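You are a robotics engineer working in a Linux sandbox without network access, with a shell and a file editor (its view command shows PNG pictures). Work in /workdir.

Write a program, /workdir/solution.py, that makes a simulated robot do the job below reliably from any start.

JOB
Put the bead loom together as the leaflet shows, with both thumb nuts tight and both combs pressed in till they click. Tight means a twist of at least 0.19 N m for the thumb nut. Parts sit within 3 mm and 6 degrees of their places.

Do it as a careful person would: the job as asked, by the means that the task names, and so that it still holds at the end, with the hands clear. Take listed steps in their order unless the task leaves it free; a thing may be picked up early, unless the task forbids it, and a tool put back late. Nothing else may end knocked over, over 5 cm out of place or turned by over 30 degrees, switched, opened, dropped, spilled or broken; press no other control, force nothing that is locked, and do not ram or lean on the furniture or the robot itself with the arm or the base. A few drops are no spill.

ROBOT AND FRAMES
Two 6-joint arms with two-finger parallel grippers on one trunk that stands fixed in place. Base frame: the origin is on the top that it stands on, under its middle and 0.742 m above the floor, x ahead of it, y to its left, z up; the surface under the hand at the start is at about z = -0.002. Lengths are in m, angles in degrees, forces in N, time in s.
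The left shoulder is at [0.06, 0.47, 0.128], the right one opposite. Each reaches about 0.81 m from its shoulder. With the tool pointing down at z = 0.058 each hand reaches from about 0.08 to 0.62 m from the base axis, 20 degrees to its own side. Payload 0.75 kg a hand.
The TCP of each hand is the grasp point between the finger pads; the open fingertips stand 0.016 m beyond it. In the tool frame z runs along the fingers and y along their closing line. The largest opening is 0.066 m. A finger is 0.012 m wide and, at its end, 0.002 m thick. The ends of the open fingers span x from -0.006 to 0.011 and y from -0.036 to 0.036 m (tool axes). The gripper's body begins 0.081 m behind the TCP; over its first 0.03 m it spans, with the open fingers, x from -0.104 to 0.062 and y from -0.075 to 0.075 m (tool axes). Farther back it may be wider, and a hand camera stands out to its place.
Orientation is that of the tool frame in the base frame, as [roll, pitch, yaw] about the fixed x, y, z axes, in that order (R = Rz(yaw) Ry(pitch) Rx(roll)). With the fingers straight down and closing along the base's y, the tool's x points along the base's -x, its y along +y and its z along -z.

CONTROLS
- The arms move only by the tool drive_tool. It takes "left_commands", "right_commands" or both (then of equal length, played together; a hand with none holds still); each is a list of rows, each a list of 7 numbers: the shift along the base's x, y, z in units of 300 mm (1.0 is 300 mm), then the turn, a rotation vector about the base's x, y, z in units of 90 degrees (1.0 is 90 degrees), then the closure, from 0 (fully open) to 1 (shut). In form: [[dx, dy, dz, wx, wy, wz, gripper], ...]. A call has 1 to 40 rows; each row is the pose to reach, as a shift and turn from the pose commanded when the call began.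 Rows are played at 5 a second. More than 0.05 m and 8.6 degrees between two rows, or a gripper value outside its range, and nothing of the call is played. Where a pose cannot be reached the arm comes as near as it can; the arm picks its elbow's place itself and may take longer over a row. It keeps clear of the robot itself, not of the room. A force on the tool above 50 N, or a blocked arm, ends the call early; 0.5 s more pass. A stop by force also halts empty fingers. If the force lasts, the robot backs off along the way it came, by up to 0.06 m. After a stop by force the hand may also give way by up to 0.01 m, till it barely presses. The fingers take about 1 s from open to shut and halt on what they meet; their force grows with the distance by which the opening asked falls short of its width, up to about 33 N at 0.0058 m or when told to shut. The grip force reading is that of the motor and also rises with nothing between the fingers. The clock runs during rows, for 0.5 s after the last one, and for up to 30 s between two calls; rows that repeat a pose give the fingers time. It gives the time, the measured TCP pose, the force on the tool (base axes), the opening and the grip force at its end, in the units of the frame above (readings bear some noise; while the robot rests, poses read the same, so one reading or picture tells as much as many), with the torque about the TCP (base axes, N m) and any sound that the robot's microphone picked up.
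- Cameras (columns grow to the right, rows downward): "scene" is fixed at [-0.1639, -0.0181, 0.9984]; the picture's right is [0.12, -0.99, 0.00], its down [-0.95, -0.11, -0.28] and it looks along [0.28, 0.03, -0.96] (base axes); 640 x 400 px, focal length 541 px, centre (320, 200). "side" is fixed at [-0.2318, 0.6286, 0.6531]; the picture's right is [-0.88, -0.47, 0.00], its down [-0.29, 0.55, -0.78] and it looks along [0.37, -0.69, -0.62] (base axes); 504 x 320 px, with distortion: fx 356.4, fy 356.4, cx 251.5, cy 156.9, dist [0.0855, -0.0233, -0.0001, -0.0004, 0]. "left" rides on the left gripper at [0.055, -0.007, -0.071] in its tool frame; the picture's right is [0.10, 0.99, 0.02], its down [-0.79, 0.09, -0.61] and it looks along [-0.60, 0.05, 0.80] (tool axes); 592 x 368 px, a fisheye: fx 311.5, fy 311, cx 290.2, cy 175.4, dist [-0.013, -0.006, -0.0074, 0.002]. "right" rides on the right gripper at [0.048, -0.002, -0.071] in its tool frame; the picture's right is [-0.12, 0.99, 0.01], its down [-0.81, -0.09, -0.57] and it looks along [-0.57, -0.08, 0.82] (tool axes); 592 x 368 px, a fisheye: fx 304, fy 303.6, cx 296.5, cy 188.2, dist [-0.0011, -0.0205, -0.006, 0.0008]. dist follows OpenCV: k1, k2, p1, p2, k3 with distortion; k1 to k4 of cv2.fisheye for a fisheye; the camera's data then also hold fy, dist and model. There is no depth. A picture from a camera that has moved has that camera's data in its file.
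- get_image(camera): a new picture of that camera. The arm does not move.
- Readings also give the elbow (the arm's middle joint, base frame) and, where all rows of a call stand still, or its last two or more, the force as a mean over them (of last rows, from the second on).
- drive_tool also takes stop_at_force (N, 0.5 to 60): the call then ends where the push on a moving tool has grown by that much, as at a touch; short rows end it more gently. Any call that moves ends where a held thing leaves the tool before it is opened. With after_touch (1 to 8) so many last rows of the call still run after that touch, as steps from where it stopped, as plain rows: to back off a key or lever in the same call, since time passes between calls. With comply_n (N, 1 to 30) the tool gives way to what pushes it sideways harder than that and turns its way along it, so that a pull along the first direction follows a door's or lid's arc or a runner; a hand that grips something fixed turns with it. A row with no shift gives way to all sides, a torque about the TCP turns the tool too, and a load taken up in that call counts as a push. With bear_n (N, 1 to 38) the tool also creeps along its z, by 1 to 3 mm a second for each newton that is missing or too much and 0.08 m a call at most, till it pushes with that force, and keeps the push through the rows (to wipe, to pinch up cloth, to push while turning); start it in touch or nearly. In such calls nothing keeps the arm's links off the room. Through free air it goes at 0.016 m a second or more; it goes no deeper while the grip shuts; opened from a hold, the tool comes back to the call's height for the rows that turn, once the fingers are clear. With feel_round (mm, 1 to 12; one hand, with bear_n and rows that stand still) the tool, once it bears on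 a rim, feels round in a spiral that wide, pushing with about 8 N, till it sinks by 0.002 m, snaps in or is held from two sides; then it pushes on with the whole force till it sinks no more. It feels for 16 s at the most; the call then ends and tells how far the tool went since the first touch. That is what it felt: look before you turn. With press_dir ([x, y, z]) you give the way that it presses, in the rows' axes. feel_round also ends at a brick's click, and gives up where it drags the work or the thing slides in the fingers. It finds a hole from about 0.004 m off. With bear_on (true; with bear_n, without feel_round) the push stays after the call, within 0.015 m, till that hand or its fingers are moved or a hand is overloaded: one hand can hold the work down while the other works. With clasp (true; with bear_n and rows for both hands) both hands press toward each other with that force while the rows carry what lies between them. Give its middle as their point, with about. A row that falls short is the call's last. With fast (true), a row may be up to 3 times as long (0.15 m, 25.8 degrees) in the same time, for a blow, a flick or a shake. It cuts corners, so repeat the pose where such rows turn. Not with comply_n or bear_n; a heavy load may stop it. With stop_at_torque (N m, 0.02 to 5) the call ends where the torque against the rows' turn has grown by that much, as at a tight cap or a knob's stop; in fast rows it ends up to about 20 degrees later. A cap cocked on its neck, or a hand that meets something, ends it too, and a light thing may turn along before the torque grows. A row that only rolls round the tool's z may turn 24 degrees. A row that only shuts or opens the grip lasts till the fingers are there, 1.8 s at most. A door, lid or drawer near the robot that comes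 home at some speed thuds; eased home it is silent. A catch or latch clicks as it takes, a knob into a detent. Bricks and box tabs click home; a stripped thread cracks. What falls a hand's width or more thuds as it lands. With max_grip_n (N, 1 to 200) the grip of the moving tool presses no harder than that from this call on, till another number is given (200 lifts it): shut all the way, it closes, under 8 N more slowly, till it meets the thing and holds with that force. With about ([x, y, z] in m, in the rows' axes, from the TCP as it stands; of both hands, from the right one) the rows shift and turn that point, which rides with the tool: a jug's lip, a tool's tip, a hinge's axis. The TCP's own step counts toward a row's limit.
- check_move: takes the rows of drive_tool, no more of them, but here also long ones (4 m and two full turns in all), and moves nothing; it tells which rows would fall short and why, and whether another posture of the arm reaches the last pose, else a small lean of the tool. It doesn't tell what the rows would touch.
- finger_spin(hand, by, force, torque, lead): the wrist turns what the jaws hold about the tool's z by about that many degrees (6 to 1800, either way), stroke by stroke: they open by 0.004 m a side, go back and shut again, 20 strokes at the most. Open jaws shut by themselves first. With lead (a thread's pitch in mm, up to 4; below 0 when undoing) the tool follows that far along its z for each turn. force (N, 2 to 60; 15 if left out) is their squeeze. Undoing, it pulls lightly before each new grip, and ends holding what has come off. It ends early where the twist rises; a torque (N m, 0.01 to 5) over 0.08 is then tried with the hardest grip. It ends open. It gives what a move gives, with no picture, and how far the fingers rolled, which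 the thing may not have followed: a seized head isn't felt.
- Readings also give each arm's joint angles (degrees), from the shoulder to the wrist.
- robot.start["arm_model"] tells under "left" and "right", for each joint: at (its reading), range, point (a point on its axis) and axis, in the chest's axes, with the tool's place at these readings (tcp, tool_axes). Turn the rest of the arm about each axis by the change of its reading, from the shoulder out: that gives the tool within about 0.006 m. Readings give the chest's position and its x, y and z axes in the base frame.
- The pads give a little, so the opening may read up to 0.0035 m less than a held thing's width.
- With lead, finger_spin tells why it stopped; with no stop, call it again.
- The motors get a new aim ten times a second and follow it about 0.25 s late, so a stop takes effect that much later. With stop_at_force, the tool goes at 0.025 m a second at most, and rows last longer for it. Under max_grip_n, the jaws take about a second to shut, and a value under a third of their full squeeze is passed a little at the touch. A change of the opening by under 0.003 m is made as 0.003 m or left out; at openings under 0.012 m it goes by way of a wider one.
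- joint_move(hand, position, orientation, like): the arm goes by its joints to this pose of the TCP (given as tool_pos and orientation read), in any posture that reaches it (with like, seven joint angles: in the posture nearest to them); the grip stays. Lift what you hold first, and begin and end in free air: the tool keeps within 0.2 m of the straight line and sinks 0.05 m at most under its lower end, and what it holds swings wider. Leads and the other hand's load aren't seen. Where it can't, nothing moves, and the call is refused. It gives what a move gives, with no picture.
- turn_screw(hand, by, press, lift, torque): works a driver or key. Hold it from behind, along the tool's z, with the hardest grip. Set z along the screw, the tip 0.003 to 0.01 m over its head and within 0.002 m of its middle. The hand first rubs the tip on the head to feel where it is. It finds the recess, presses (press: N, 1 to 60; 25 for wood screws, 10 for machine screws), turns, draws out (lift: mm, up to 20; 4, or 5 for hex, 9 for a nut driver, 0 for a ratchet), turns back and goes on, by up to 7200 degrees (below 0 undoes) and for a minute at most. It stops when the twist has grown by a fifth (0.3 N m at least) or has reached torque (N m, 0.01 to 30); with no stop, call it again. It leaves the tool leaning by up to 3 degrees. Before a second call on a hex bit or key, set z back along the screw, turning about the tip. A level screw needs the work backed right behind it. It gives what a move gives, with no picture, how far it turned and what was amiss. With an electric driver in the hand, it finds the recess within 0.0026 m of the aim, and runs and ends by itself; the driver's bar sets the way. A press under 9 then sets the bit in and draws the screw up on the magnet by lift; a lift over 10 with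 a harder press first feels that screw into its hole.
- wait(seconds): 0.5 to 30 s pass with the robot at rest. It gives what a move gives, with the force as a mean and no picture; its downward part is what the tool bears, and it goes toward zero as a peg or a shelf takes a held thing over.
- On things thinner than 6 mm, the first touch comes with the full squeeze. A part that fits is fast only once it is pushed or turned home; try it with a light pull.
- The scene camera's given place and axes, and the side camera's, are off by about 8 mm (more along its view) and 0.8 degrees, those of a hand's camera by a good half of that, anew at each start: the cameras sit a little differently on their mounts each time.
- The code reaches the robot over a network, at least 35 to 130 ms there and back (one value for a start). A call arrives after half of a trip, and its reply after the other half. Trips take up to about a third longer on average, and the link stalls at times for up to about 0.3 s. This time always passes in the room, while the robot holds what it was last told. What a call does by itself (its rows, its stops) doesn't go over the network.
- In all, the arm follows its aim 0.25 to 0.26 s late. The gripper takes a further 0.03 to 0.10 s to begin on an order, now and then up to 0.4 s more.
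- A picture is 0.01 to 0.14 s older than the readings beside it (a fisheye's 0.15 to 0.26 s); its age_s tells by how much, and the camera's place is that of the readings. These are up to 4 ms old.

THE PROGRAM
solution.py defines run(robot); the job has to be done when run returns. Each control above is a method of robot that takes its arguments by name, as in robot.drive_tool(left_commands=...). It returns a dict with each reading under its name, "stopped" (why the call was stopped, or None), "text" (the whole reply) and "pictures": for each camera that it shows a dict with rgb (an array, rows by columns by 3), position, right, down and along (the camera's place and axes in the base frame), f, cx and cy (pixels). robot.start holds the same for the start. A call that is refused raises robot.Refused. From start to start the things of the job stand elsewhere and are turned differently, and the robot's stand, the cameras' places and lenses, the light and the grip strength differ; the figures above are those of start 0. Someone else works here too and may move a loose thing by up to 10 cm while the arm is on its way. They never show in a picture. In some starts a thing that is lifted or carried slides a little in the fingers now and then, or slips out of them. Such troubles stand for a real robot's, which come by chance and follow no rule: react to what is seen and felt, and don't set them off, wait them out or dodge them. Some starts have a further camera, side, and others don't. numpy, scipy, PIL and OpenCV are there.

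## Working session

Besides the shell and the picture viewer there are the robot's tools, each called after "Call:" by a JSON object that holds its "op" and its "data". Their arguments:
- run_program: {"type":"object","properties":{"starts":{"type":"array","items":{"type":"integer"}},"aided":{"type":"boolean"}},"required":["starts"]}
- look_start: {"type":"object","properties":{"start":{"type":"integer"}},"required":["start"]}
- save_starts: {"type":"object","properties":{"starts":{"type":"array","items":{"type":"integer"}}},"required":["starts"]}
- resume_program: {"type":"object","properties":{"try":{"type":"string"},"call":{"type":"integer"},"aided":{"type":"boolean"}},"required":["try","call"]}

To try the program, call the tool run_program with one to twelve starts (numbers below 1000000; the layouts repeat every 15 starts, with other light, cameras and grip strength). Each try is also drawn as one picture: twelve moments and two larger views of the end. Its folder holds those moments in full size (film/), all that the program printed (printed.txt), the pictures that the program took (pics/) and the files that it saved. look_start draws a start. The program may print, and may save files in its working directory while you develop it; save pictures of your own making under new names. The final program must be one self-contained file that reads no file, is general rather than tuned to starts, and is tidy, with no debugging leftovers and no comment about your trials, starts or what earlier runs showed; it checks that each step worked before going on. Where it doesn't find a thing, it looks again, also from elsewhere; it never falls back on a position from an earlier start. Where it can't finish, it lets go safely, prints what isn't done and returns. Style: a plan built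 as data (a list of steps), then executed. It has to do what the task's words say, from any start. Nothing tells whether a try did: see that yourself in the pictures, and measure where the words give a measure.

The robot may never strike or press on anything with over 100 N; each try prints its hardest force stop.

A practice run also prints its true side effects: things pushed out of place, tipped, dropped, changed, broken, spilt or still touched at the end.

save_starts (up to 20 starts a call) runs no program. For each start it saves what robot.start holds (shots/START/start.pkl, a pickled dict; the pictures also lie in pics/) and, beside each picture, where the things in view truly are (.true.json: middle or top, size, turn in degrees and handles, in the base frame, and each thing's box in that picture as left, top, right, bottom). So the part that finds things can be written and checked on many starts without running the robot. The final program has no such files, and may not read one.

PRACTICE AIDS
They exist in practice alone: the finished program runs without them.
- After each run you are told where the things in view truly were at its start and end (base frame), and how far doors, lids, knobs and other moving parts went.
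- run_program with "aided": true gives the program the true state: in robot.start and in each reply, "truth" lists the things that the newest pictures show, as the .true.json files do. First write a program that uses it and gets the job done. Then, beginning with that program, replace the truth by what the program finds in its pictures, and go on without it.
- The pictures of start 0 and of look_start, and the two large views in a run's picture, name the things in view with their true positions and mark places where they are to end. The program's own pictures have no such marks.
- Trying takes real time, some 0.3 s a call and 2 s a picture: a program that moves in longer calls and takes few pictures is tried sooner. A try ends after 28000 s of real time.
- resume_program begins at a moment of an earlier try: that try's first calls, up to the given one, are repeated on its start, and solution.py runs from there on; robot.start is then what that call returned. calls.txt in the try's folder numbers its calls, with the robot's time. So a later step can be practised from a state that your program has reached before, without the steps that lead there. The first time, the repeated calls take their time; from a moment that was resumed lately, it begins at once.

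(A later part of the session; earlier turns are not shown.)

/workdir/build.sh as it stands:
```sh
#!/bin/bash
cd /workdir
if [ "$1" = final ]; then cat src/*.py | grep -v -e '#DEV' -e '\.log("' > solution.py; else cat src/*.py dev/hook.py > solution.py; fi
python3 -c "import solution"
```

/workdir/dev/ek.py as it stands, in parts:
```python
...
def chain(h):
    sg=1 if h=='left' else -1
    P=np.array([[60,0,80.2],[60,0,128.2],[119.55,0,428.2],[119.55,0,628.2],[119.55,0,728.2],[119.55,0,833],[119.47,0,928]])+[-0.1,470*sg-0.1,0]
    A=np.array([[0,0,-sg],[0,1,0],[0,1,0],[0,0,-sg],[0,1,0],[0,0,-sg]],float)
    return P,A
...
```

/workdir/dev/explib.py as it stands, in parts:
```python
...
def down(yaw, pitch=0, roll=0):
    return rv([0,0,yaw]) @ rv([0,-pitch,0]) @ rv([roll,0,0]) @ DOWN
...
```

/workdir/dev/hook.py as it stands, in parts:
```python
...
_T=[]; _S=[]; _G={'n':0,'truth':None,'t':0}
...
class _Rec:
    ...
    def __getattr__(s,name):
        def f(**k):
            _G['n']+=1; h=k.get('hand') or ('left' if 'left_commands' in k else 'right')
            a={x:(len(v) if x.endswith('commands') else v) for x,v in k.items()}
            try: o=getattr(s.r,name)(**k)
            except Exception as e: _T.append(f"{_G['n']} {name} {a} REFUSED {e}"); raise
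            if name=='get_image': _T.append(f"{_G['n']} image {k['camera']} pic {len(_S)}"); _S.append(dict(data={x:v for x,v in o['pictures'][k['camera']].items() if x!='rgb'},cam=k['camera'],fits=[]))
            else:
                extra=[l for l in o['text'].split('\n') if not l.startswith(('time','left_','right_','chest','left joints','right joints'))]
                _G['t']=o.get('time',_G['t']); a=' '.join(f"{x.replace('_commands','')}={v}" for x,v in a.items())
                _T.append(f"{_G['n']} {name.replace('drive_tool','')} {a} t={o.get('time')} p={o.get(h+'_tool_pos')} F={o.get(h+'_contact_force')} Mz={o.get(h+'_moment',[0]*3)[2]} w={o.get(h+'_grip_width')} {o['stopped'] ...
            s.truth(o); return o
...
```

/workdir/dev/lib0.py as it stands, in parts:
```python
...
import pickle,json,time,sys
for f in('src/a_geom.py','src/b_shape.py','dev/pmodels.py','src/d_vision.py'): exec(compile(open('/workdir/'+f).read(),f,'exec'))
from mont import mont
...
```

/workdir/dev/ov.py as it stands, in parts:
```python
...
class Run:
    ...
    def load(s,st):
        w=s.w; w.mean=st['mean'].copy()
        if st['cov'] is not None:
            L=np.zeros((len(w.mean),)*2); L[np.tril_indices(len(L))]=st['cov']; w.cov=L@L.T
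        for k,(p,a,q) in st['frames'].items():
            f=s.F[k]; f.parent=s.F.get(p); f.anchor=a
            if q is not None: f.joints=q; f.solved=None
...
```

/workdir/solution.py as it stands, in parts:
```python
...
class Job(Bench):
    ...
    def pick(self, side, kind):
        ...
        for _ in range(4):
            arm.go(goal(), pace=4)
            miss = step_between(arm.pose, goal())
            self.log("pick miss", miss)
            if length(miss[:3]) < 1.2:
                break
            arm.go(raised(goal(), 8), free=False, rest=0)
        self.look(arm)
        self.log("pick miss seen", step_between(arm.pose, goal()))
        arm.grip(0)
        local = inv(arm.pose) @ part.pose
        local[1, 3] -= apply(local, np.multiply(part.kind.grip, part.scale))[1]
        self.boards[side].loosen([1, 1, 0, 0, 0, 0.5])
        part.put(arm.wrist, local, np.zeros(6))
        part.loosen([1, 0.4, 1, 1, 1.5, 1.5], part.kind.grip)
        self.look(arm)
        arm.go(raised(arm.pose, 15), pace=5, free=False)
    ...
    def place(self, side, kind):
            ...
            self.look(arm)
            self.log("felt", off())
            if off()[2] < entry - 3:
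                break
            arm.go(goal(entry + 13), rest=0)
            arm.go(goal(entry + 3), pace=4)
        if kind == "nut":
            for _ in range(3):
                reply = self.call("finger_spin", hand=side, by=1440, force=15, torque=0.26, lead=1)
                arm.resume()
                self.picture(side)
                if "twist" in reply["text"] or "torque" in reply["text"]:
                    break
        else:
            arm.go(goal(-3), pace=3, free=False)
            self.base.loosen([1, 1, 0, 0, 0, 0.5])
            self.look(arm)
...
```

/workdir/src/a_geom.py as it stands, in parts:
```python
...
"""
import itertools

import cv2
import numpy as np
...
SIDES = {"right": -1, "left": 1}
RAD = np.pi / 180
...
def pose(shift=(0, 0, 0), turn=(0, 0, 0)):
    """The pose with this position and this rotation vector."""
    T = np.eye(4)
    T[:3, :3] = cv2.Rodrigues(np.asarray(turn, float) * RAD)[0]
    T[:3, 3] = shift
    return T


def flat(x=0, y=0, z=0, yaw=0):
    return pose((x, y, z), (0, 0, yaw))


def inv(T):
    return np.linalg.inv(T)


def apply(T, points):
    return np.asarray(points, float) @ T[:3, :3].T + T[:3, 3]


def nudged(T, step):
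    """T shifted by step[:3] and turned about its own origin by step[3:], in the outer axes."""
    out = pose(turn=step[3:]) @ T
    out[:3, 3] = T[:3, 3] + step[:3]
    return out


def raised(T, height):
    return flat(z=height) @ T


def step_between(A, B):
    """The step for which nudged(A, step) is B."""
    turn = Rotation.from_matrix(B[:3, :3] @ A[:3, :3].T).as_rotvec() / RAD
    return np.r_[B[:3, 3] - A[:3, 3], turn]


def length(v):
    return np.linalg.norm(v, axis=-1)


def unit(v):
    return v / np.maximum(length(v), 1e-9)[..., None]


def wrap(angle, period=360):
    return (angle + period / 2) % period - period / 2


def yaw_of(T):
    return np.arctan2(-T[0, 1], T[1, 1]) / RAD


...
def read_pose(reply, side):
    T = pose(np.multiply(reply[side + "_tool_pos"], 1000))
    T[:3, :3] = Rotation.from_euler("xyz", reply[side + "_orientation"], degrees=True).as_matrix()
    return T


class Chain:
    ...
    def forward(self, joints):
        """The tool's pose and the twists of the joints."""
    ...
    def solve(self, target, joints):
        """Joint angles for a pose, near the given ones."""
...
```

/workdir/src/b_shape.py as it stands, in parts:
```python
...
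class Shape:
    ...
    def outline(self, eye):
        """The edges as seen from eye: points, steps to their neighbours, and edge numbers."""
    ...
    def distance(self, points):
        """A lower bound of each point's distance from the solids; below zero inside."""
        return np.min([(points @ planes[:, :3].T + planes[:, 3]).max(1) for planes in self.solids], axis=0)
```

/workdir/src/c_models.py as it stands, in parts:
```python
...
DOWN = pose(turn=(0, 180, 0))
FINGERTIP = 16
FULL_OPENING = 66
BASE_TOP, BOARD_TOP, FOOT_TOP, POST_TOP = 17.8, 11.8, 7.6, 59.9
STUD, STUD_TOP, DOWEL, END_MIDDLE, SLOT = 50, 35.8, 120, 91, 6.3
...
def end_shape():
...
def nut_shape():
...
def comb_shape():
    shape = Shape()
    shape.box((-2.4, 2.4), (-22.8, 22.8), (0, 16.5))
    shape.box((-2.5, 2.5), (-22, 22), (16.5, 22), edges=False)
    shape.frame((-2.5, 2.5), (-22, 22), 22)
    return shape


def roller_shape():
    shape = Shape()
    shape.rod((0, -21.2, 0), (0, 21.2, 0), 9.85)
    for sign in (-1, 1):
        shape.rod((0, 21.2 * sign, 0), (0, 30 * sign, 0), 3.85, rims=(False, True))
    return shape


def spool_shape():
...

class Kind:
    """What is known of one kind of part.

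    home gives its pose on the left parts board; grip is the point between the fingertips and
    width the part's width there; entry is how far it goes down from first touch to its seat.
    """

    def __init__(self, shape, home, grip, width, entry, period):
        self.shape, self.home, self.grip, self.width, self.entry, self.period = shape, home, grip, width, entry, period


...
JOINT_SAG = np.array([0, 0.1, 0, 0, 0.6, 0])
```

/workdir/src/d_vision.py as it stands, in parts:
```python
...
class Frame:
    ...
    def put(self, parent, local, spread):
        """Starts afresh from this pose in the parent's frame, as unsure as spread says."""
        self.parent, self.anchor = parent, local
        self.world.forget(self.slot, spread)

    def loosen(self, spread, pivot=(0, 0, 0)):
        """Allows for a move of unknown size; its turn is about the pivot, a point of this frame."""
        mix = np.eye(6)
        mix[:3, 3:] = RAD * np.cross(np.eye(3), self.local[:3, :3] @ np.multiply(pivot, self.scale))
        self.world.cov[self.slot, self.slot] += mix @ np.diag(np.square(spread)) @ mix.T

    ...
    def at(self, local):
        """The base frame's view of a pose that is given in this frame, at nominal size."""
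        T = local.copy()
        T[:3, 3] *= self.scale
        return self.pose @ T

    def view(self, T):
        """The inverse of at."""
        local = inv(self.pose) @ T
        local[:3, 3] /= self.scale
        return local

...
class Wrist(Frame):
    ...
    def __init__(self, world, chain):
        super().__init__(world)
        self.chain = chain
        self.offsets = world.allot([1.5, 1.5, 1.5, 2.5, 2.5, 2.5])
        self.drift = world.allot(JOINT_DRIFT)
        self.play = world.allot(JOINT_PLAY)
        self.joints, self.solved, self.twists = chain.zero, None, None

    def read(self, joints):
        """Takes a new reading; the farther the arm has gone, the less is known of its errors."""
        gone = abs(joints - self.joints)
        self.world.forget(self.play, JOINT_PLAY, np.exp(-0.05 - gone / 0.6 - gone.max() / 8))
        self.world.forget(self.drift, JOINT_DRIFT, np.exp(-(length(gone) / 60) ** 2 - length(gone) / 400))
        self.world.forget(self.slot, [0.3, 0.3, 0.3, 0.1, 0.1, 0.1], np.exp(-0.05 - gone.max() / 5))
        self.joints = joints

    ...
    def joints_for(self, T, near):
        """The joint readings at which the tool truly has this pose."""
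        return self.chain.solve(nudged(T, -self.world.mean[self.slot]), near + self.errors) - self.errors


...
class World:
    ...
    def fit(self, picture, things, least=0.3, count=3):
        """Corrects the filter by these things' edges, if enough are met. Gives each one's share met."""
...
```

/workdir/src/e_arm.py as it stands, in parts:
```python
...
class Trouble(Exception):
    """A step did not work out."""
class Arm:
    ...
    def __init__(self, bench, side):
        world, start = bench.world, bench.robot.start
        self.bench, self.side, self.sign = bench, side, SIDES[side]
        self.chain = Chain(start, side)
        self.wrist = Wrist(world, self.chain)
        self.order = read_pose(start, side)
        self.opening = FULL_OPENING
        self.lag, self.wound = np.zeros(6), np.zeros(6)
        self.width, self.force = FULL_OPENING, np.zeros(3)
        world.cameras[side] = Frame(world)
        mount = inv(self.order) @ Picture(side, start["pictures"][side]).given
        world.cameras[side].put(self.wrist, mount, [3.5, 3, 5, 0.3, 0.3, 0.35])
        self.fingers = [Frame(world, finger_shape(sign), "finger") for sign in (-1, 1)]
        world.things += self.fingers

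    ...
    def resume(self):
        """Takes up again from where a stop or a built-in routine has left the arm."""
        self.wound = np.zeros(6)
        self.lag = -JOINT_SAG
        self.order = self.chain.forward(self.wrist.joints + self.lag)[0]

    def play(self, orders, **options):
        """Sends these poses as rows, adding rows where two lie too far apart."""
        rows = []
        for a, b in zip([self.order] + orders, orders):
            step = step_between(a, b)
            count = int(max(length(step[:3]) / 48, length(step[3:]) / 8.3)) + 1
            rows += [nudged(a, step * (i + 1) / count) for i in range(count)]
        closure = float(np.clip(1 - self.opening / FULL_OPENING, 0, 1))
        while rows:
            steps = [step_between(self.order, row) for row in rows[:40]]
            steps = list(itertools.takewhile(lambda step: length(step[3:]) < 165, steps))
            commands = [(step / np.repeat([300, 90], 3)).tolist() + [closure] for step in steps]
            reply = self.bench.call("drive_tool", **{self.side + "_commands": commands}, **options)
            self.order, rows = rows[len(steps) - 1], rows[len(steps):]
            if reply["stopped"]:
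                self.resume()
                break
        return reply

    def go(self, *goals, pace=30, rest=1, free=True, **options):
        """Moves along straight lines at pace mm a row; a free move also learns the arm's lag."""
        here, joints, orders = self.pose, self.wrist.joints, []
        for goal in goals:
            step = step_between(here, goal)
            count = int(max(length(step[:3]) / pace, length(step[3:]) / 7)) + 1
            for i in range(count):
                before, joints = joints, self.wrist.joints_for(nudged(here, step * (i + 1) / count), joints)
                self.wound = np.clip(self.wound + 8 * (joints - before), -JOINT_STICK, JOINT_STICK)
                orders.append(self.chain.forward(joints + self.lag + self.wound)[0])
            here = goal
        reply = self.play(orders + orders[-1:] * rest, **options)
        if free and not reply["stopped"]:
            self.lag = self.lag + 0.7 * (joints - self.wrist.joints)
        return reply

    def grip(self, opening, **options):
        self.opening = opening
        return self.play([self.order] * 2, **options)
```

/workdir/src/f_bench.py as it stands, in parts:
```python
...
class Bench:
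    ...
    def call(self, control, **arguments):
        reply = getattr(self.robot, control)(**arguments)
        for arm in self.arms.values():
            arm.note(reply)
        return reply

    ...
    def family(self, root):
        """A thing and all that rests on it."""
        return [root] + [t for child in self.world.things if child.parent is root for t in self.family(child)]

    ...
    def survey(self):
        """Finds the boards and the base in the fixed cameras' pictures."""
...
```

View /tmp/m1.jpg

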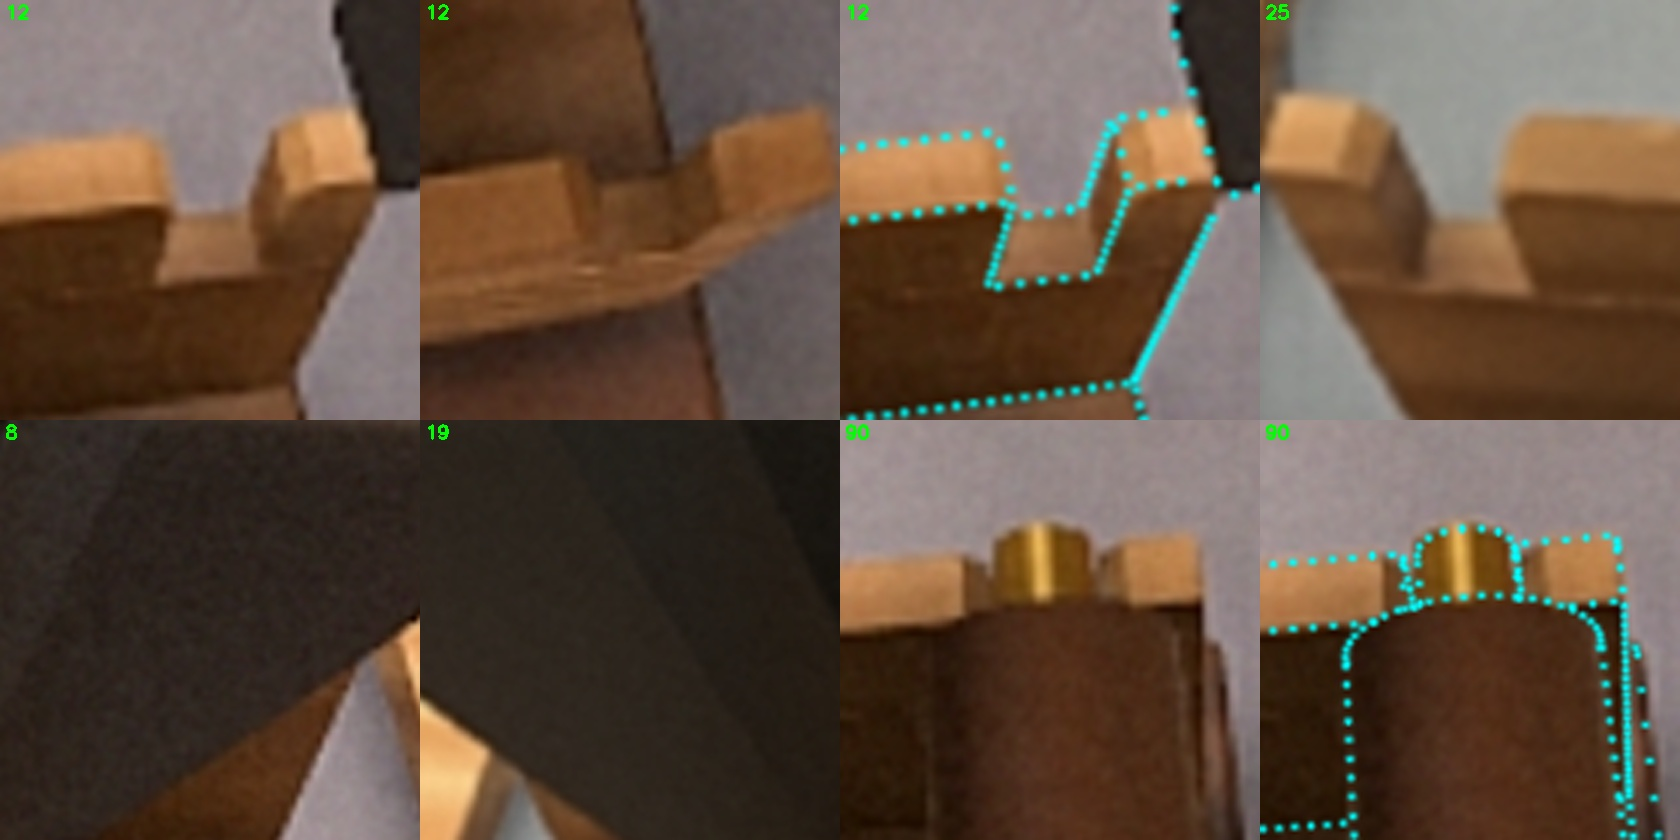

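```bash
cd /workdir && python3 - <<'EOF'
import json,glob,numpy as np
P=[]
for i in range(15):
    seen={}
    for f in glob.glob(f'shots/{i}/pics/*.true.json'):
        d=json.load(open(f)); d=d if isinstance(d,list) else d.get('things',d)
        for t in d:
            if t['name'] in('thumb nut','warp comb'): seen[(t['name'],t['centre'][1]>0)]=(t['centre'],t['yaw'])
    for k,(c,y) in seen.items(): P.append((k[0][-3:],i,round(np.hypot(c[0]-.06,abs(c[1])-.47),3),c,y))
P.sort(key=lambda p:(p[0],p[2]))
print([p for p in P if p[0]=='nut'][:12]); print([p for p in P if p[0]=='omb'][:3]); print(sorted([p for p in P if p[0]=='omb'],key=lambda p:np.hypot(*p[3][:2]))[:3])
EOF
cat src/a_geom.py > solution.py; cat >> solution.py <<'EOF'
DOWN=pose(turn=(0,180,0))
def run(robot):
    side='left'; o=read_pose(robot.start,side); first=True
    def rows(Ts): return [(step_between(o,T)/np.repeat([300,90],3)).tolist()+[0.4] for T in Ts]
    for p in ((55,311,30),(30,325,28),(70,335,28),(60,350,25),(100,355,25),(20,350,25)):
        u=unit(np.array([p[0]-60,p[1]-470,0.])); ax=np.cross([0,0,1],u)
        for lean in (0,12,25):
            s=''
            for yaw in range(-165,181,15):
                T=pose(p,ax*lean)@flat(yaw=yaw)@DOWN
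                r=robot.check_move(left_commands=rows([flat(150,250,150,yaw/2)@DOWN,raised(T,100),T]))
                if first or (p[1]==350 and lean==0 and yaw==0): print(r['text'][:500],list(r)); first=False
                s+='x' if 'short' in r['text'] else '.'
            print(p,lean,s[:11],s[11],s[12:])
EOF
```

```text
[('nut', 10, np.float64(0.136), [0.089, 0.337, 0.016], 88.0), ('nut', 14, np.float64(0.141), [0.096, 0.334, 0.019], 94.0), ('nut', 4, np.float64(0.143), [0.068, -0.327, 0.018], 87.0), ('nut', 6, np.float64(0.143), [0.07, 0.327, 0.022], 90.0), ('nut', 12, np.float64(0.143), [0.08, 0.328, 0.022], 87.0), ('nut', 9, np.float64(0.144), [0.079, -0.327, 0.021], 96.0), ('nut', 8, np.float64(0.146), [0.066, 0.324, 0.012], 91.0), ('nut', 2, np.float64(0.147), [0.06, 0.323, 0.023], 86.0), ('nut', 3, np.float64(0.147), [0.077, -0.324, 0.017], 92.0), ('nut', 5, np.float64(0.148), [0.081, 0.324, 0.023], 79.0), ('nut', 13, np.float64(0.149), [0.094, 0.325, 0.024], 92.0), ('nut', 11, np.float64(0.151), [0.091, 0.322, 0.022], 87.0)]
[('omb', 10, np.float64(0.207), [0.092, 0.265, 0.016], -2.0), ('omb', 14, np.float64(0.216), [0.106, 0.259, 0.019], 4.0), ('omb', 8, np.float64(0.218), [0.072, 0.252, 0.012], 1.0)]
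[('omb', 13, np.float64(0.258), [0.063, -0.212, 0.024], -6.0), ('omb', 14, np.float64(0.255), [0.054, -0.215, 0.019], -2.0), ('omb', 9, np.float64(0.245), [0.041, 0.226, 0.021], 13.0)]
```

Call:
{"op": "run_program", "data": {"starts": [0], "aided": true}}

```text
start 0: the program ran to its end; ended at 66 s after 432 calls; force stops 0; side effects: none; picture: runs/006_start0/film.png
truly, at the start (base frame, m): loom base middle [0.138, 0.01, 0.024], turned -85.0 degrees; loom end middle [0.181, 0.246, 0.042], turned 8.0 degrees; roller middle [0.127, 0.32, 0.02], turned -82.0 degrees; loom end middle [0.236, -0.221, 0.042], turned 1.0 degrees; roller middle [0.194, -0.302, 0.02], turned -89.0 degrees; thread spool middle [0.283, -0.3, 0.031], turned -89.0 degrees; warp comb middle [0.056, 0.228, 0.022], turned 8.0 degrees; thumb nut middle [0.039, 0.307, 0.022], turned 98.0 degrees; warp comb middle [0.109, -0.223, 0.022], turned 1.0 degrees; thumb nut middle [0.105, -0.304, 0.022], turned 91.0 degrees; loom leaflet middle [0.421, 0.037, 0.13], turned -87.0 degrees; right loom parts board middle [0.193, -0.258, 0.008], turned -89.0 degrees; brooch back middle [0.361, 0.37, 0.033], turned -84.0 degrees; left loom parts board middle [0.134, 0.276, 0.008], turned -82.0 degrees; wire jig plate middle [0.451, -0.324, 0.006], turned -84.0 degrees; steel bench block middle [0.361, 0.37, 0.011], turned -84.0 degrees
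truly, at the end (base frame, m): loom base middle [0.138, 0.01, 0.024], turned -85.0 degrees; loom end middle [0.181, 0.246, 0.042], turned 8.0 degrees; roller middle [0.127, 0.32, 0.02], turned -82.0 degrees; loom end middle [0.236, -0.221, 0.042], turned 1.0 degrees; roller middle [0.194, -0.302, 0.02], turned -89.0 degrees; thread spool middle [0.283, -0.3, 0.031], turned -89.0 degrees; warp comb middle [0.056, 0.228, 0.022], turned 8.0 degrees; thumb nut middle [0.039, 0.307, 0.022], turned 98.0 degrees; warp comb middle [0.109, -0.223, 0.022], turned 1.0 degrees; thumb nut middle [0.105, -0.304, 0.022], turned 91.0 degrees; loom leaflet middle [0.421, 0.037, 0.13], turned -87.0 degrees; right loom parts board middle [0.193, -0.258, 0.008], turned -89.0 degrees; brooch back middle [0.361, 0.37, 0.033], turned -84.0 degrees; left loom parts board middle [0.134, 0.276, 0.008], turned -82.0 degrees; wire jig plate middle [0.451, -0.324, 0.006], turned -84.0 degrees; steel bench block middle [0.361, 0.37, 0.011], turned -84.0 degrees
left hand would fall short: row 3 (row 3: the arm would meet the robot's body; short by 0.036 m and 0.0 degrees; no clear posture reaches the last pose from here; it does with the tool turned by [14.0, 4.0, 0.0] degrees about the base axes) ['stopped', 'text', 'left hand would fall short', 'truth', 'pictures']
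(55, 311, 30) 0 xxxx....xxx x xxx..xxxxxxx
(55, 311, 30) 12 xx.......xx x xx...xxxxxx.
(55, 311, 30) 25 ........... . .....xxxxxx.
(30, 325, 28) 0 xxxx..xxxxx x xxx.xxxxxxxx
(30, 325, 28) 12 xxx....xxxx x xxx.xxxxxxxx
(30, 325, 28) 25 xx......xxx x xx..xxxxxxxx
(70, 335, 28) 0 xxxxxxxxxxx x xxxxxxxxxxxx
(70, 335, 28) 12 xxxxx...xxx x xxxxxxxxxxxx
(70, 335, 28) 25 xxxxx....xx x xxxx..xxxxxx
left hand would fall short: row 3 (row 3: the arm would meet the robot's body; short by 0.078 m and 0.0 degrees; no clear posture reaches the last pose from here) ['stopped', 'text', 'left hand would fall short', 'truth', 'pictures']
(60, 350, 25) 0 xxxxxxxxxxx x xxxxxxxxxxxx
(60, 350, 25) 12 xxxxxxxxxxx x xxxxxxxxxxxx
(60, 350, 25) 25 xxxxxxxxxxx x xxxxxxxxxxxx
(100, 355, 25) 0 xxxxxxxxxxx x xxxxxxxxxxxx
(100, 355, 25) 12 xxxxxxxxxxx x xxxxxxxxxxxx
(100, 355, 25) 25 xxxxxxxxxxx x xxxxxxxxxxxx
left hand would fall short: row 3 (row 3: the arm would meet the robot's body; short by 0.077 m and 0.0 degrees; no clear posture reaches the last pose from here) ['stopped', 'text', 'left hand would fall short', 'truth', 'pictures']
(20, 350, 25) 0 xxxxxxxxxxx x xxxxxxxxxxxx
(20, 350, 25) 12 xxxx.xxxxxx x xxxxxxxxxxxx
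(20, 350, 25) 25 xxxx.xxxxxx x xxx.xxxxxxxx
```

```bash
cd /workdir && python3 - <<'EOF'
import re
s=open('src/c_models.py').read()
a=s.index('class Kind:'); b=s.index('JOINT_DRIFT')
s=s[:a]+'''def hand_points(opening):
    """Points on the outside of a hand, in the tool's axes."""
    share = np.linspace(0, 1, 15)[:, None, None]
    tip = np.array([(x, y, FINGERTIP) for x in (0, 5, 10.2) for y in (0, 1.5)])
    root = np.array([(x, y, -54) for x in (-25, 0, 25) for y in (7, 29.3)])
    knuckle = [(x, y, z) for x in (-5, 24) for y, z in ((30, -36), (42, -48))]
    finger = np.vstack([*(tip + share * (root - tip)), knuckle]) + [0, opening / 2, 0]
    body = [(x, y, -81) for x in range(-104, 63, 15) for y in range(-75, 76, 15) if abs(x) < 40 or abs(y) < 40]
    camera = itertools.product((40, 55, 70), (-20, 0, 20), [-62])
    return np.vstack([finger, finger * [1, -1, 1], body, list(camera)])


class Rest(NamedTuple):
    """A way for a part to lie: tipped by angle about its axis 0 or 1, along which it is gripped."""
    axis: int
    angle: float
    grip: tuple
    width: float


class Kind(NamedTuple):
    """A kind of part. Its first rest is the upright one."""
    shape: Shape
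    home: tuple     # place and turn on the left parts board
    holder: str
    seat: tuple     # place on the holder, on the loom's left side
    entry: float    # the way down from the first touch to the seat
    period: float   # the turn after which it looks the same, 0 if round
    rests: tuple


KINDS = {
    "end": Kind(end_shape(), (41, -35, BOARD_TOP, 0), "base", (END_MIDDLE, 0, BASE_TOP), 18, 360,
                (Rest(0, 0, (6.7, 0, 45), 15),)),
    "nut": Kind(nut_shape(), (-85, 42, 16, 0), "end", (STUD - END_MIDDLE, 0, FOOT_TOP), 10.4, 0,
                (Rest(0, 0, (0, 0, 6.5), 25),)),
    "comb": Kind(comb_shape(), (-80, -35, BOARD_TOP, 0), "end", (SLOT, 0, POST_TOP - 6.3), 6.3, 180,
                 (Rest(0, 0, (0, 0, 16), 5),)),
    "roller": Kind(roller_shape(), (0, 42, 21.8, 90), "end", (43.7, 0, 35.5), 14, 180,
                   (Rest(0, 0, (0, 0, -1), 20),)),
    "spool": Kind(spool_shape(), (85, 42, BOARD_TOP, 0), "base", (0, 0, BASE_TOP), 32, 0,
                  (Rest(0, 0, (0, 0, 22), 26),)),
}

'''+s[b:]
s=s.replace("FINGERTIP = 16\n","FINGERTIP = 16\nPAD = np.array([4.5, 0, 11])\n")
open('src/c_models.py','w').write(s)

s=open('src/a_geom.py').read()
s=s.replace("import itertools\n","import itertools\nfrom typing import NamedTuple\n")
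s=s.replace('''def step_between(A, B):''','''def level(T, height):
    return raised(T, height - T[2, 3])


def step_between(A, B):''')
open('src/a_geom.py','w').write(s)

s=open('src/e_arm.py').read()
s=s.replace("self.lag, self.wound = np.zeros(6), np.zeros(6)\n","self.lag, self.wound, self.lessons = np.zeros(6), np.zeros(6), 0\n        self.load = None\n")
s=s.replace('''        self.wound = np.zeros(6)
        self.lag = -JOINT_SAG
''','''        self.lag, self.wound, self.lessons = -JOINT_SAG, np.zeros(6), 0
''')
s=s.replace('''            if reply["stopped"]:
                self.resume()
                break
        return reply
''','''            if reply["stopped"] or "out of reach" in reply["text"]:
                self.resume()
            if reply["stopped"]:
                break
        return reply
''')
s=s.replace('''        reply = self.play(orders + orders[-1:] * rest, **options)
        if free and not reply["stopped"]:
            self.lag = self.lag + 0.7 * (joints - self.wrist.joints)
        return reply
''','''        self.lessons *= np.exp(-length(joints - self.wrist.joints) / 15)
        reply = self.play(orders + orders[-1:] * rest, **options)
        if free and not reply["stopped"] and "out of reach" not in reply["text"]:
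            self.bench.log("short", step_between(self.pose, here)[:3], self.lessons)
            self.lessons += 1
            self.lag = self.lag + (joints - self.wrist.joints) / (self.lessons + 0.3)
        return reply

    def way_to(self, goal):
        """Poses on the straight line to goal, turning the way round that the wrist allows."""
        start, end = self.wrist.joints, self.wrist.joints_for(goal, self.wrist.joints)
        end[5] = wrap(end[5])
        count = int(max(length(goal[:3, 3] - self.pose[:3, 3]) / 29, abs(end - start)[3:].max() / 6.5)) + 1
        way = []
        for share in np.linspace(0, 1, count + 1)[:-1]:
            way.append(self.chain.forward(start + share * (end - start) + self.wrist.errors)[0])
            way[-1][:3, 3] = (1 - share) * self.pose[:3, 3] + share * goal[:3, 3]
        return way + [goal]

    def settle(self, goal, within, point=(0, 0, 0), tries=6):
        """Comes down to goal from a little above, again and again till this point of the tool is close."""
        for _ in range(tries):
            if self.pose[2, 3] < goal[2, 3] + 7:
                self.go(raised(goal, 10), free=False, rest=0)
            self.go(goal, pace=4)
            miss = apply(goal, point) - apply(self.pose, point)
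            if length(miss * [1, 1, 0.5]) < within:
                break

    def bear(self, force, rows=10, **options):
        """Presses straight down."""
        return self.play([self.order] * rows, bear_n=force, **options)
''')
open('src/e_arm.py','w').write(s)

s=open('src/d_vision.py').read()
s=s.replace('''        return self.chain.solve(nudged(T, -self.world.mean[self.slot]), near + self.errors) - self.errors''','''        return self.chain.solve(nudged(T, -self.world.mean[self.slot]), near + self.errors) - self.errors''')
open('src/d_vision.py','w').write(s)
EOF
cat > src/g_job.py <<'EOF'


# ---------------------------------------------------------------- the steps

class Job(Bench):
    def log(self, *a):  #DEV
        pass  #DEV

    def look(self, arm):
        picture = self.picture(arm.side)
        self.world.fit(picture, self.family(self.table)[1:])
        if arm.load:
            self.world.fit(picture, [arm.load])

    def room(self, points, ignore=()):
        """How far each point is from the things on the table."""
        gaps = [thing.shape.distance(apply(inv(thing.pose), points) / thing.scale)
                for thing in self.family(self.table)[1:] if thing not in ignore]
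        return np.min(gaps + [points[:, 2] - self.table.pose[2, 3]], axis=0)

    def travel(self, arm, goal):
        """Goes up, across at a height that clears everything, and down to goal."""
        points, height = hand_points(max(arm.width, arm.opening)), max(arm.pose[2, 3], goal[2, 3])
        if arm.load:
            edges = arm.load.shape.outline(np.full(3, 500))[0][::4]
            points = np.vstack([points, apply(arm.load.local, edges * arm.load.scale)])
        else:
            height = max(height, 140)
        way = arm.way_to(goal)
        while self.room(np.vstack([apply(level(T, height), points) for T in way])).min() < 16:
            height += 6
        return arm.go(*[level(T, height) for T in way], goal)

    def reachable(self, arm, goal):
        way = [level(T, 150) for T in arm.way_to(goal)[::6]] + [raised(goal, 60), raised(goal, -3)]
        rows, joints = [], arm.wrist.joints
        for T in way:
            joints = arm.wrist.joints_for(T, joints)
            order = arm.chain.forward(joints + arm.lag)[0]
            rows.append((step_between(arm.order, raised(order, -6)) / np.repeat([300, 90], 3)).tolist() + [0.3])
        return "short" not in self.robot.check_move(**{arm.side + "_commands": rows})["text"]

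    def seat_of(self, side, kind):
        holder = self.base if KINDS[kind].holder == "base" else self.parts[side, "end"]
        return holder, flat(yaw=180 * (holder is self.base and side == "right")) @ flat(*KINDS[kind].seat)

    @staticmethod
    def grip_on(part, yaw, lean):
        """The tool's pose for a grip with this turn about the upright and this lean about the closing line."""
        centre = part.at(pose(part.kind.rests[0].grip))[:3, 3]
        return flat(*centre, yaw) @ pose(turn=(0, lean, 0)) @ DOWN @ pose(-PAD)

    def choose_grip(self, arm, part):
        rest = part.kind.rests[0]
        points = hand_points(rest.width + 14)
        shoulder = part.pose[:2, 3] - arm.chain.points[0, :2]
        easy = np.arctan2(shoulder[1], shoulder[0]) / RAD + 15 * arm.sign
        options = []
        for turn, lean in itertools.product((-90, 90) if part.kind.period else range(0, 360, 15), (0, 10, 20)):
            yaw = yaw_of(part.pose) + turn
            room = self.room(apply(self.grip_on(part, yaw, lean), points), [part])
            cramped = np.maximum(np.minimum(3 + 0.3 * (FINGERTIP - points[:, 2]), 12) - room, 0).max()
            options.append((20 * cramped + 3 * abs(lean) + abs(wrap(yaw - easy)), turn, lean))
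        for cost, turn, lean in sorted(options)[:25]:
            if self.reachable(arm, self.grip_on(part, yaw_of(part.pose) + turn, lean)):
                self.log("grip", cost, wrap(yaw_of(part.pose) + turn), lean)
                return turn, lean
        raise Trouble("it is out of reach")

    def pick(self, side, kind):
        arm, part = self.arms[side], self.parts[side, kind]
        rest = part.kind.rests[0]
        turn, lean = self.choose_grip(arm, part)

        def goal():
            return self.grip_on(part, yaw_of(part.pose) + turn, lean)
        arm.opening = FULL_OPENING
        self.travel(arm, raised(goal(), 55))
        self.look(arm)
        arm.opening = rest.width + 18
        arm.go(raised(goal(), 28), pace=10)
        self.look(arm)
        arm.go(raised(goal(), 10), pace=6)
        arm.settle(goal(), 1.3)
        self.look(arm)
        self.log("pick miss seen", step_between(arm.pose, goal()))
        arm.grip(0)
        if abs(arm.width - rest.width * part.scale + 1) > 3:
            raise Trouble("the fingers missed it")
        local = inv(arm.pose) @ part.pose
        local[1, 3] -= apply(local, np.multiply(rest.grip, part.scale))[1]
        part.parent.loosen([1, 1, 0, 0, 0, 0.5])
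        part.put(arm.wrist, local, np.zeros(6))
        arm.load = part
        self.held(arm, arm.go(raised(arm.pose, 15), pace=5, free=False))
        self.held(arm, arm.go(raised(arm.pose, 12), pace=10))
        part.loosen([1.5, 0.5, 1.5, 1.5, 2.5, 2], rest.grip)
        self.look(arm)
        self.log("in hand", step_between(local, part.local))

    def held(self, arm, reply):
        if reply["stopped"] or arm.width < 1.5:
            raise Trouble(reply["stopped"] or "it slipped")

    def place(self, side, kind):
        arm, part = self.arms[side], self.parts[side, kind]
        rest = part.kind.rests[0]
        holder, seat = self.seat_of(side, kind)
        entry = part.kind.entry * part.scale

        def goal(height=0):
            yaw = yaw_of(self.base.pose) - 90 - (90 * arm.sign if kind in ("nut", "spool") else 0)
            turn = wrap(yaw - yaw_of(holder.at(seat) @ inv(part.local)))
            if part.kind.period:
                turn -= wrap(turn, part.kind.period)
            return raised(holder.at(seat) @ flat(yaw=turn) @ inv(part.local), height)

        def off():
            return step_between(goal() @ part.local, part.pose)

        def touched():
            self.base.loosen([1, 1, 0, 0, 0, 0.5])
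            part.loosen([1, 0.4, 1, 1.5, 1.5, 1.5], rest.grip)
            self.look(arm)
        self.held(arm, self.travel(arm, goal(entry + 15) @ flat(-25 if kind == "end" else -5)))
        part.loosen([1.5, 0.5, 1.5, 1.5, 2.5, 2], rest.grip)
        self.look(arm)
        self.held(arm, arm.go(goal(entry + 22), goal(entry + 12), pace=10))
        key = apply(part.local, (-20 if kind == "end" else 0, 0, 0))
        for attempt in range(4):
            for _ in range(3):
                arm.settle(goal(entry + 3), 0.6, key, 4)
                self.look(arm)
                self.log("hover", off())
                if length(off()[:2]) < 0.8 and abs(off()[5]) < 0.6:
                    break
            arm.go(goal(entry - 5), pace=2, free=False)
            self.log("touch", off())
            if off()[2] < entry - 3:
                break
            arm.bear(4, 5, feel_round=3)
            touched()
            self.log("felt", off())
            if off()[2] < entry - 3 or kind == "nut":
                break
        if kind == "nut":
            arm.bear(4)
            touched()
            self.log("borne", off())
        else:
            arm.go(raised(arm.pose, -off()[2] - 2), pace=3, free=False)
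            self.log("down", off())
            for force in {"comb": (15, 26, 38), "roller": (10, 18, 28), "end": (8,), "spool": ()}[kind]:
                reply = arm.bear(force)
                self.log("pressed", off())
                if "snap" in reply["text"]:
                    break
            touched()
            self.log("seen", off())
        arm.grip(rest.width + 10)
        arm.load = None
        part.put(holder, holder.view(part.pose), [1, 1, 2, 1, 1, 1])
        self.base.loosen([2, 2, 0, 0, 0, 2])
        arm.go(raised(arm.pose, 30), pace=8)
        arm.opening = FULL_OPENING
        arm.go(raised(self.grip_on(part, yaw_of(arm.pose), 0), 45), pace=10)
        self.look(arm)
        self.log("seated", step_between(seat, part.local))
        if kind == "nut":
            self.tighten(side, kind)

    def tighten(self, side, kind):
        arm, part = self.arms[side], self.parts[side, kind]
        holder, seat = self.seat_of(side, kind)
        yaw = yaw_of(self.base.pose) - 90 - 90 * arm.sign
        for by in (90, 720, 1440, 1440, 720):
            goal = self.grip_on(part, yaw, 0) @ flat(2.5)
            arm.opening = 37
            arm.go(raised(goal, 12), pace=8)
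            arm.settle(goal, 0.8)
            reply = self.call("finger_spin", hand=side, by=by, force=12, torque=0.26, lead=1)
            arm.resume()
            self.picture(side)
            arm.go(raised(arm.pose, 15), pace=8, free=False)
            arm.go(raised(goal, 30), pace=8)
            part.loosen([0.3, 0.3, 2, 1, 1, 0])
            self.base.loosen([3, 3, 0, 0, 0, 3])
            self.look(arm)
            self.log("spun", step_between(seat, part.local))
            if reply["stopped"]:
                break

    def park(self, arm):
        arm.opening = FULL_OPENING
        self.travel(arm, flat(200, 260 * arm.sign, 160, -45 * arm.sign) @ DOWN)


def run(robot):
    job = Job(robot)
    job.survey()
    for side, arm in job.arms.items():
        arm.go(raised(job.boards[side].pose, 190) @ flat(20, 0, 0, -45 * arm.sign) @ DOWN)
        job.look(arm)
    for kind in KINDS:
        for side in SIDES:
            if (side, kind) in job.parts and (kind in ("end", "spool") or job.parts[side, "end"].parent is job.base):
                job.log("STEP", side, kind)
                arm = job.arms[side]
                try:
                    job.pick(side, kind)
                    job.place(side, kind)
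                except Trouble as trouble:
                    job.log("TROUBLE", trouble)
                    job.parts[side, kind].parent = arm.load = None
                    arm.grip(FULL_OPENING)
                    arm.go(level(arm.pose, 150))
                    job.look(arm)
                job.park(arm)
    job.picture("scene")
EOF
python3 - <<'EOF'
s=open('/workdir/dev/hook.py').read()
s=s.replace('''            else:
                extra=''','''            elif name=='check_move': _T.append(f"{_G['n']} check {o['text'][:150]}")
            else:
                extra=''')
s=s.replace("('time','left_','right_','chest','left joints','right joints'))]","('time','left_','right_','chest','left joints','right joints','stopped','stops so far'))]")
s=s.replace("{o['stopped'] or ''} {extra","{(o['stopped'] or '').replace('; the commanded pose is now the measured one',' [sync]')} {extra")
open('/workdir/dev/hook.py','w').write(s)
EOF
./build.sh
```

```text
(no output)
```

Call:
{"op": "run_program", "data": {"starts": [0], "aided": true}}

```text
start 0: the program ran to its end; ended at 639 s after 385 calls; force stops 1, the hardest at 68 N; side effects: lm spool is still touched; lm nut was turned back after it was tightened; picture: runs/007_start0/film.png
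truly, at the start (base frame, m): loom base middle [0.138, 0.01, 0.024], turned -85.0 degrees; loom end middle [0.181, 0.246, 0.042], turned 8.0 degrees; roller middle [0.127, 0.32, 0.02], turned -82.0 degrees; loom end middle [0.236, -0.221, 0.042], turned 1.0 degrees; roller middle [0.194, -0.302, 0.02], turned -89.0 degrees; thread spool middle [0.283, -0.3, 0.031], turned -89.0 degrees; warp comb middle [0.056, 0.228, 0.022], turned 8.0 degrees; thumb nut middle [0.039, 0.307, 0.022], turned 98.0 degrees; warp comb middle [0.109, -0.223, 0.022], turned 1.0 degrees; thumb nut middle [0.105, -0.304, 0.022], turned 91.0 degrees; loom leaflet middle [0.421, 0.037, 0.13], turned -87.0 degrees; right loom parts board middle [0.193, -0.258, 0.008], turned -89.0 degrees; brooch back middle [0.361, 0.37, 0.033], turned -84.0 degrees; left loom parts board middle [0.134, 0.276, 0.008], turned -82.0 degrees; wire jig plate middle [0.451, -0.324, 0.006], turned -84.0 degrees; steel bench block middle [0.361, 0.37, 0.011], turned -84.0 degrees
truly, at the end (base frame, m): loom base middle [0.113, 0.053, 0.024], turned -83.0 degrees; loom end middle [0.102, 0.147, 0.05], turned 96.0 degrees; roller middle [0.128, 0.336, 0.021], turned -83.0 degrees; loom end middle [0.124, -0.042, 0.05], turned -84.0 degrees; roller middle [0.194, -0.302, 0.021], turned -89.0 degrees; thread spool middle [0.211, -0.275, 0.123], turned -56.0 degrees; warp comb middle [0.146, 0.123, 0.021], turned -168.0 degrees; thumb nut middle [0.107, 0.105, 0.04], turned -103.0 degrees; warp comb middle [0.12, -0.108, 0.02], turned 96.0 degrees; thumb nut middle [0.119, 0.001, 0.039], turned 168.0 degrees; right loom parts board middle [0.192, -0.258, 0.008], turned -89.0 degrees; left loom parts board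 middle [0.133, 0.292, 0.008], turned -83.0 degrees; brooch back middle [0.361, 0.37, 0.033], turned -84.0 degrees; steel bench block middle [0.361, 0.37, 0.011], turned -84.0 degrees; wire jig plate middle [0.451, -0.324, 0.006], turned -84.0 degrees; loom leaflet middle [0.421, 0.037, 0.13], turned -87.0 degrees
real 569
```

```bash
cd /workdir && cat > dev/tr.sh <<'EOF'
#!/bin/bash
# tr.sh run "from regex" "to regex" [extra grep -v pattern] [width]
d=$(ls -d /workdir/runs/*$1* | tail -1)
awk -v a="$2" -v b="$3" '$0~a{p=1} p&&$0~b&&!($0~a){exit} p' $d/trace.txt | grep -v -E "image |# short${4:+|$4}" | cut -c1-${5:-250}
EOF
chmod +x dev/tr.sh; dev/tr.sh 007 "STEP right nut" "STEP right comb" " (left|right)=[0-9]+ t=.*  $|  fit |check" 420 | awk '/TRUE \(.thumb/{l=$0;next} {if(l)print l; l=""; print}'
```

```text
    # STEP right nut
    # grip 0.38 60.7 0
    # pick miss seen [ 0.43  0.26  0.15 -0.37  0.13  0.14]
      TRUE ('roller', (0.194, -0.302, 0.021), -89.0, 0)
      TRUE ('thumb nut', (0.103, -0.299, 0.051), 91.0, 1)
    # in hand [ 0.28 -0.09  0.08  0.26  1.47 -0.01]
      TRUE ('thumb nut', (0.143, -0.044, 0.047), 126.0, 1)
    # hover [ 0.33  0.25 13.87  0.27  0.3   0.23]
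      TRUE ('loom base', (0.139, 0.009, 0.024), -85.0, 0)
      TRUE ('loom end', (0.131, 0.104, 0.05), 95.0, 0)
      TRUE ('thumb nut', (0.143, -0.043, 0.041), 126.0, 0)
    # touch [ 0.67 -0.25  6.54  0.16 -0.01  0.2 ]
130  right=10 bear_n=4 t=175.1 p=[0.1418, -0.0426, 0.0511] F=[0.4, 1.3, 7.2] Mz=-0.01 w=0.0258  
      TRUE ('thumb nut', (0.143, -0.043, 0.04), 126.0, 0)
    # borne [ 0.24  0.39  6.34 -0.71  0.11  0.1 ]
    # seated [ -0.05   0.63   5.72  -1.11  -1.9  120.11]
148 finger_spin hand=right by=90 force=12 torque=0.26 lead=1 t=203.2 p=[0.1409, -0.044, 0.0489] F=[-1.4, -3.2, 2.0] Mz=0.06 w=0.041  ['fingers rolled: 90.0', 'strokes: 2']
      TRUE ('loom end', (0.146, -0.087, 0.05), -85.0, 0)
      TRUE ('thumb nut', (0.143, -0.043, 0.04), 36.0, 0)
    # spun [ -0.12   0.45   5.61  -1.35  -2.19 120.1 ]
159 finger_spin hand=right by=720 force=12 torque=0.26 lead=1 t=280.1 p=[0.1426, -0.0486, 0.0525] F=[0.1, 0.4, 2.2] Mz=0.01 w=0.065 the twist at the wrist rose to the torque asked for ['fingers rolled: 258.0', 'strokes: 4']
      TRUE ('loom base', (0.127, -0.006, 0.024), -90.0, 0)
      TRUE ('loom end', (0.127, 0.089, 0.05), 90.0, 0)
      TRUE ('loom end', (0.127, -0.102, 0.05), -90.0, 0)
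      TRUE ('thumb nut', (0.127, -0.059, 0.039), 141.0, 0)
      TRUE ('loom base', (0.132, 0.002, 0.024), -89.0, 0)
      TRUE ('loom end', (0.13, 0.097, 0.05), 91.0, 0)
      TRUE ('loom end', (0.133, -0.094, 0.05), -89.0, 0)
      TRUE ('thumb nut', (0.133, -0.05, 0.039), 141.0, 0)
    # spun [ -0.08   0.71   4.78  -0.4   -2.29 120.1 ]
    # STEP left nut
    # grip 0.67 -81.95 0
    # pick miss seen [ 0.54 -0.87 -1.27  0.04 -0.01  0.23]
      TRUE ('thumb nut', (0.039, 0.304, 0.052), 103.0, 2)
    # in hand [ 0.19 -0.14  0.46  0.77  1.36 -0.02]
      TRUE ('thumb nut', (0.133, 0.053, 0.048), 96.0, 2)
    # hover [ 1.15 -1.27 14.   -0.12 -0.   -0.14]
      TRUE ('thumb nut', (0.132, 0.053, 0.048), 97.0, 2)
    # hover [ 0.51 -0.9  14.65 -0.26  0.2   0.4 ]
      TRUE ('thumb nut', (0.132, 0.054, 0.046), 97.0, 2)
    # hover [ 0.18  0.14 12.76 -0.18 -0.15  0.02]
      TRUE ('thumb nut', (0.131, 0.054, 0.044), 97.0, 2)
    # touch [-0.19  0.17 10.87 -0.28 -0.17  0.06]
202  left=5 bear_n=4 feel_round=3 t=341.1 p=[0.1417, 0.0579, 0.0533] F=[0.4, 1.6, -1.1] Mz=0.01 w=0.0258 stopped in row 5 (left hand): it sank and bears again, or is held from two sides [sync] ['the left tool went since the first touch: [0.0003, 0.0004, -0.0043]']
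      TRUE ('loom end', (0.13, 0.098, 0.05), 91.0, 0)
      TRUE ('loom end', (0.134, -0.093, 0.05), -89.0, 0)
      TRUE ('thumb nut', (0.131, 0.055, 0.04), 97.0, 0)
    # felt [-0.5   0.16  6.09  1.08  0.85 -0.37]
204  left=10 bear_n=4 t=344.3 p=[0.1417, 0.0579, 0.0533] F=[-0.5, 1.2, 4.2] Mz=-0.01 w=0.0258  
    # borne [-0.42  0.16  6.12  1.05  0.66 -0.41]
    # seated [  0.7    0.66   6.77   2.19   0.96 -90.29]
214 finger_spin hand=left by=90 force=12 torque=0.26 lead=1 t=363.0 p=[0.1411, 0.0589, 0.0529] F=[0.4, -3.4, 4.6] Mz=0.07 w=0.0414  ['fingers rolled: 90.0', 'strokes: 2']
      TRUE ('thumb nut', (0.131, 0.055, 0.04), 8.0, 0)
    # spun [ -0.01   0.77   6.16   1.95   4.32 -90.26]
229 finger_spin hand=left by=720 force=12 torque=0.26 lead=1 t=427.8 p=[0.1443, 0.0598, 0.0356] F=[0.2, -6.1, 5.2] Mz=0.12 w=0.0433 the grip shut on nothing ['fingers rolled: 140.0', 'strokes: 2']
      TRUE ('loom base', (0.13, 0.009, 0.024), -88.0, 0)
      TRUE ('loom end', (0.126, 0.105, 0.05), 91.0, 0)
      TRUE ('loom end', (0.133, -0.086, 0.05), -88.0, 0)
      TRUE ('thumb nut', (0.132, -0.043, 0.039), 142.0, 0)
      TRUE ('loom base', (0.119, 0.02, 0.024), -87.0, 0)
      TRUE ('loom end', (0.113, 0.115, 0.05), 93.0, 0)
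      TRUE ('loom end', (0.124, -0.076, 0.05), -86.0, 0)
      TRUE ('thumb nut', (0.122, -0.033, 0.039), 143.0, 0)
      TRUE ('loom base', (0.111, 0.016, 0.024), -84.0, 0)
      TRUE ('loom end', (0.101, 0.111, 0.05), 95.0, 0)
      TRUE ('loom end', (0.121, -0.078, 0.05), -84.0, 0)
      TRUE ('thumb nut', (0.116, -0.036, 0.039), 146.0, 0)
    # spun [ -0.01   0.77   6.16   1.95   4.32 -90.26]
```

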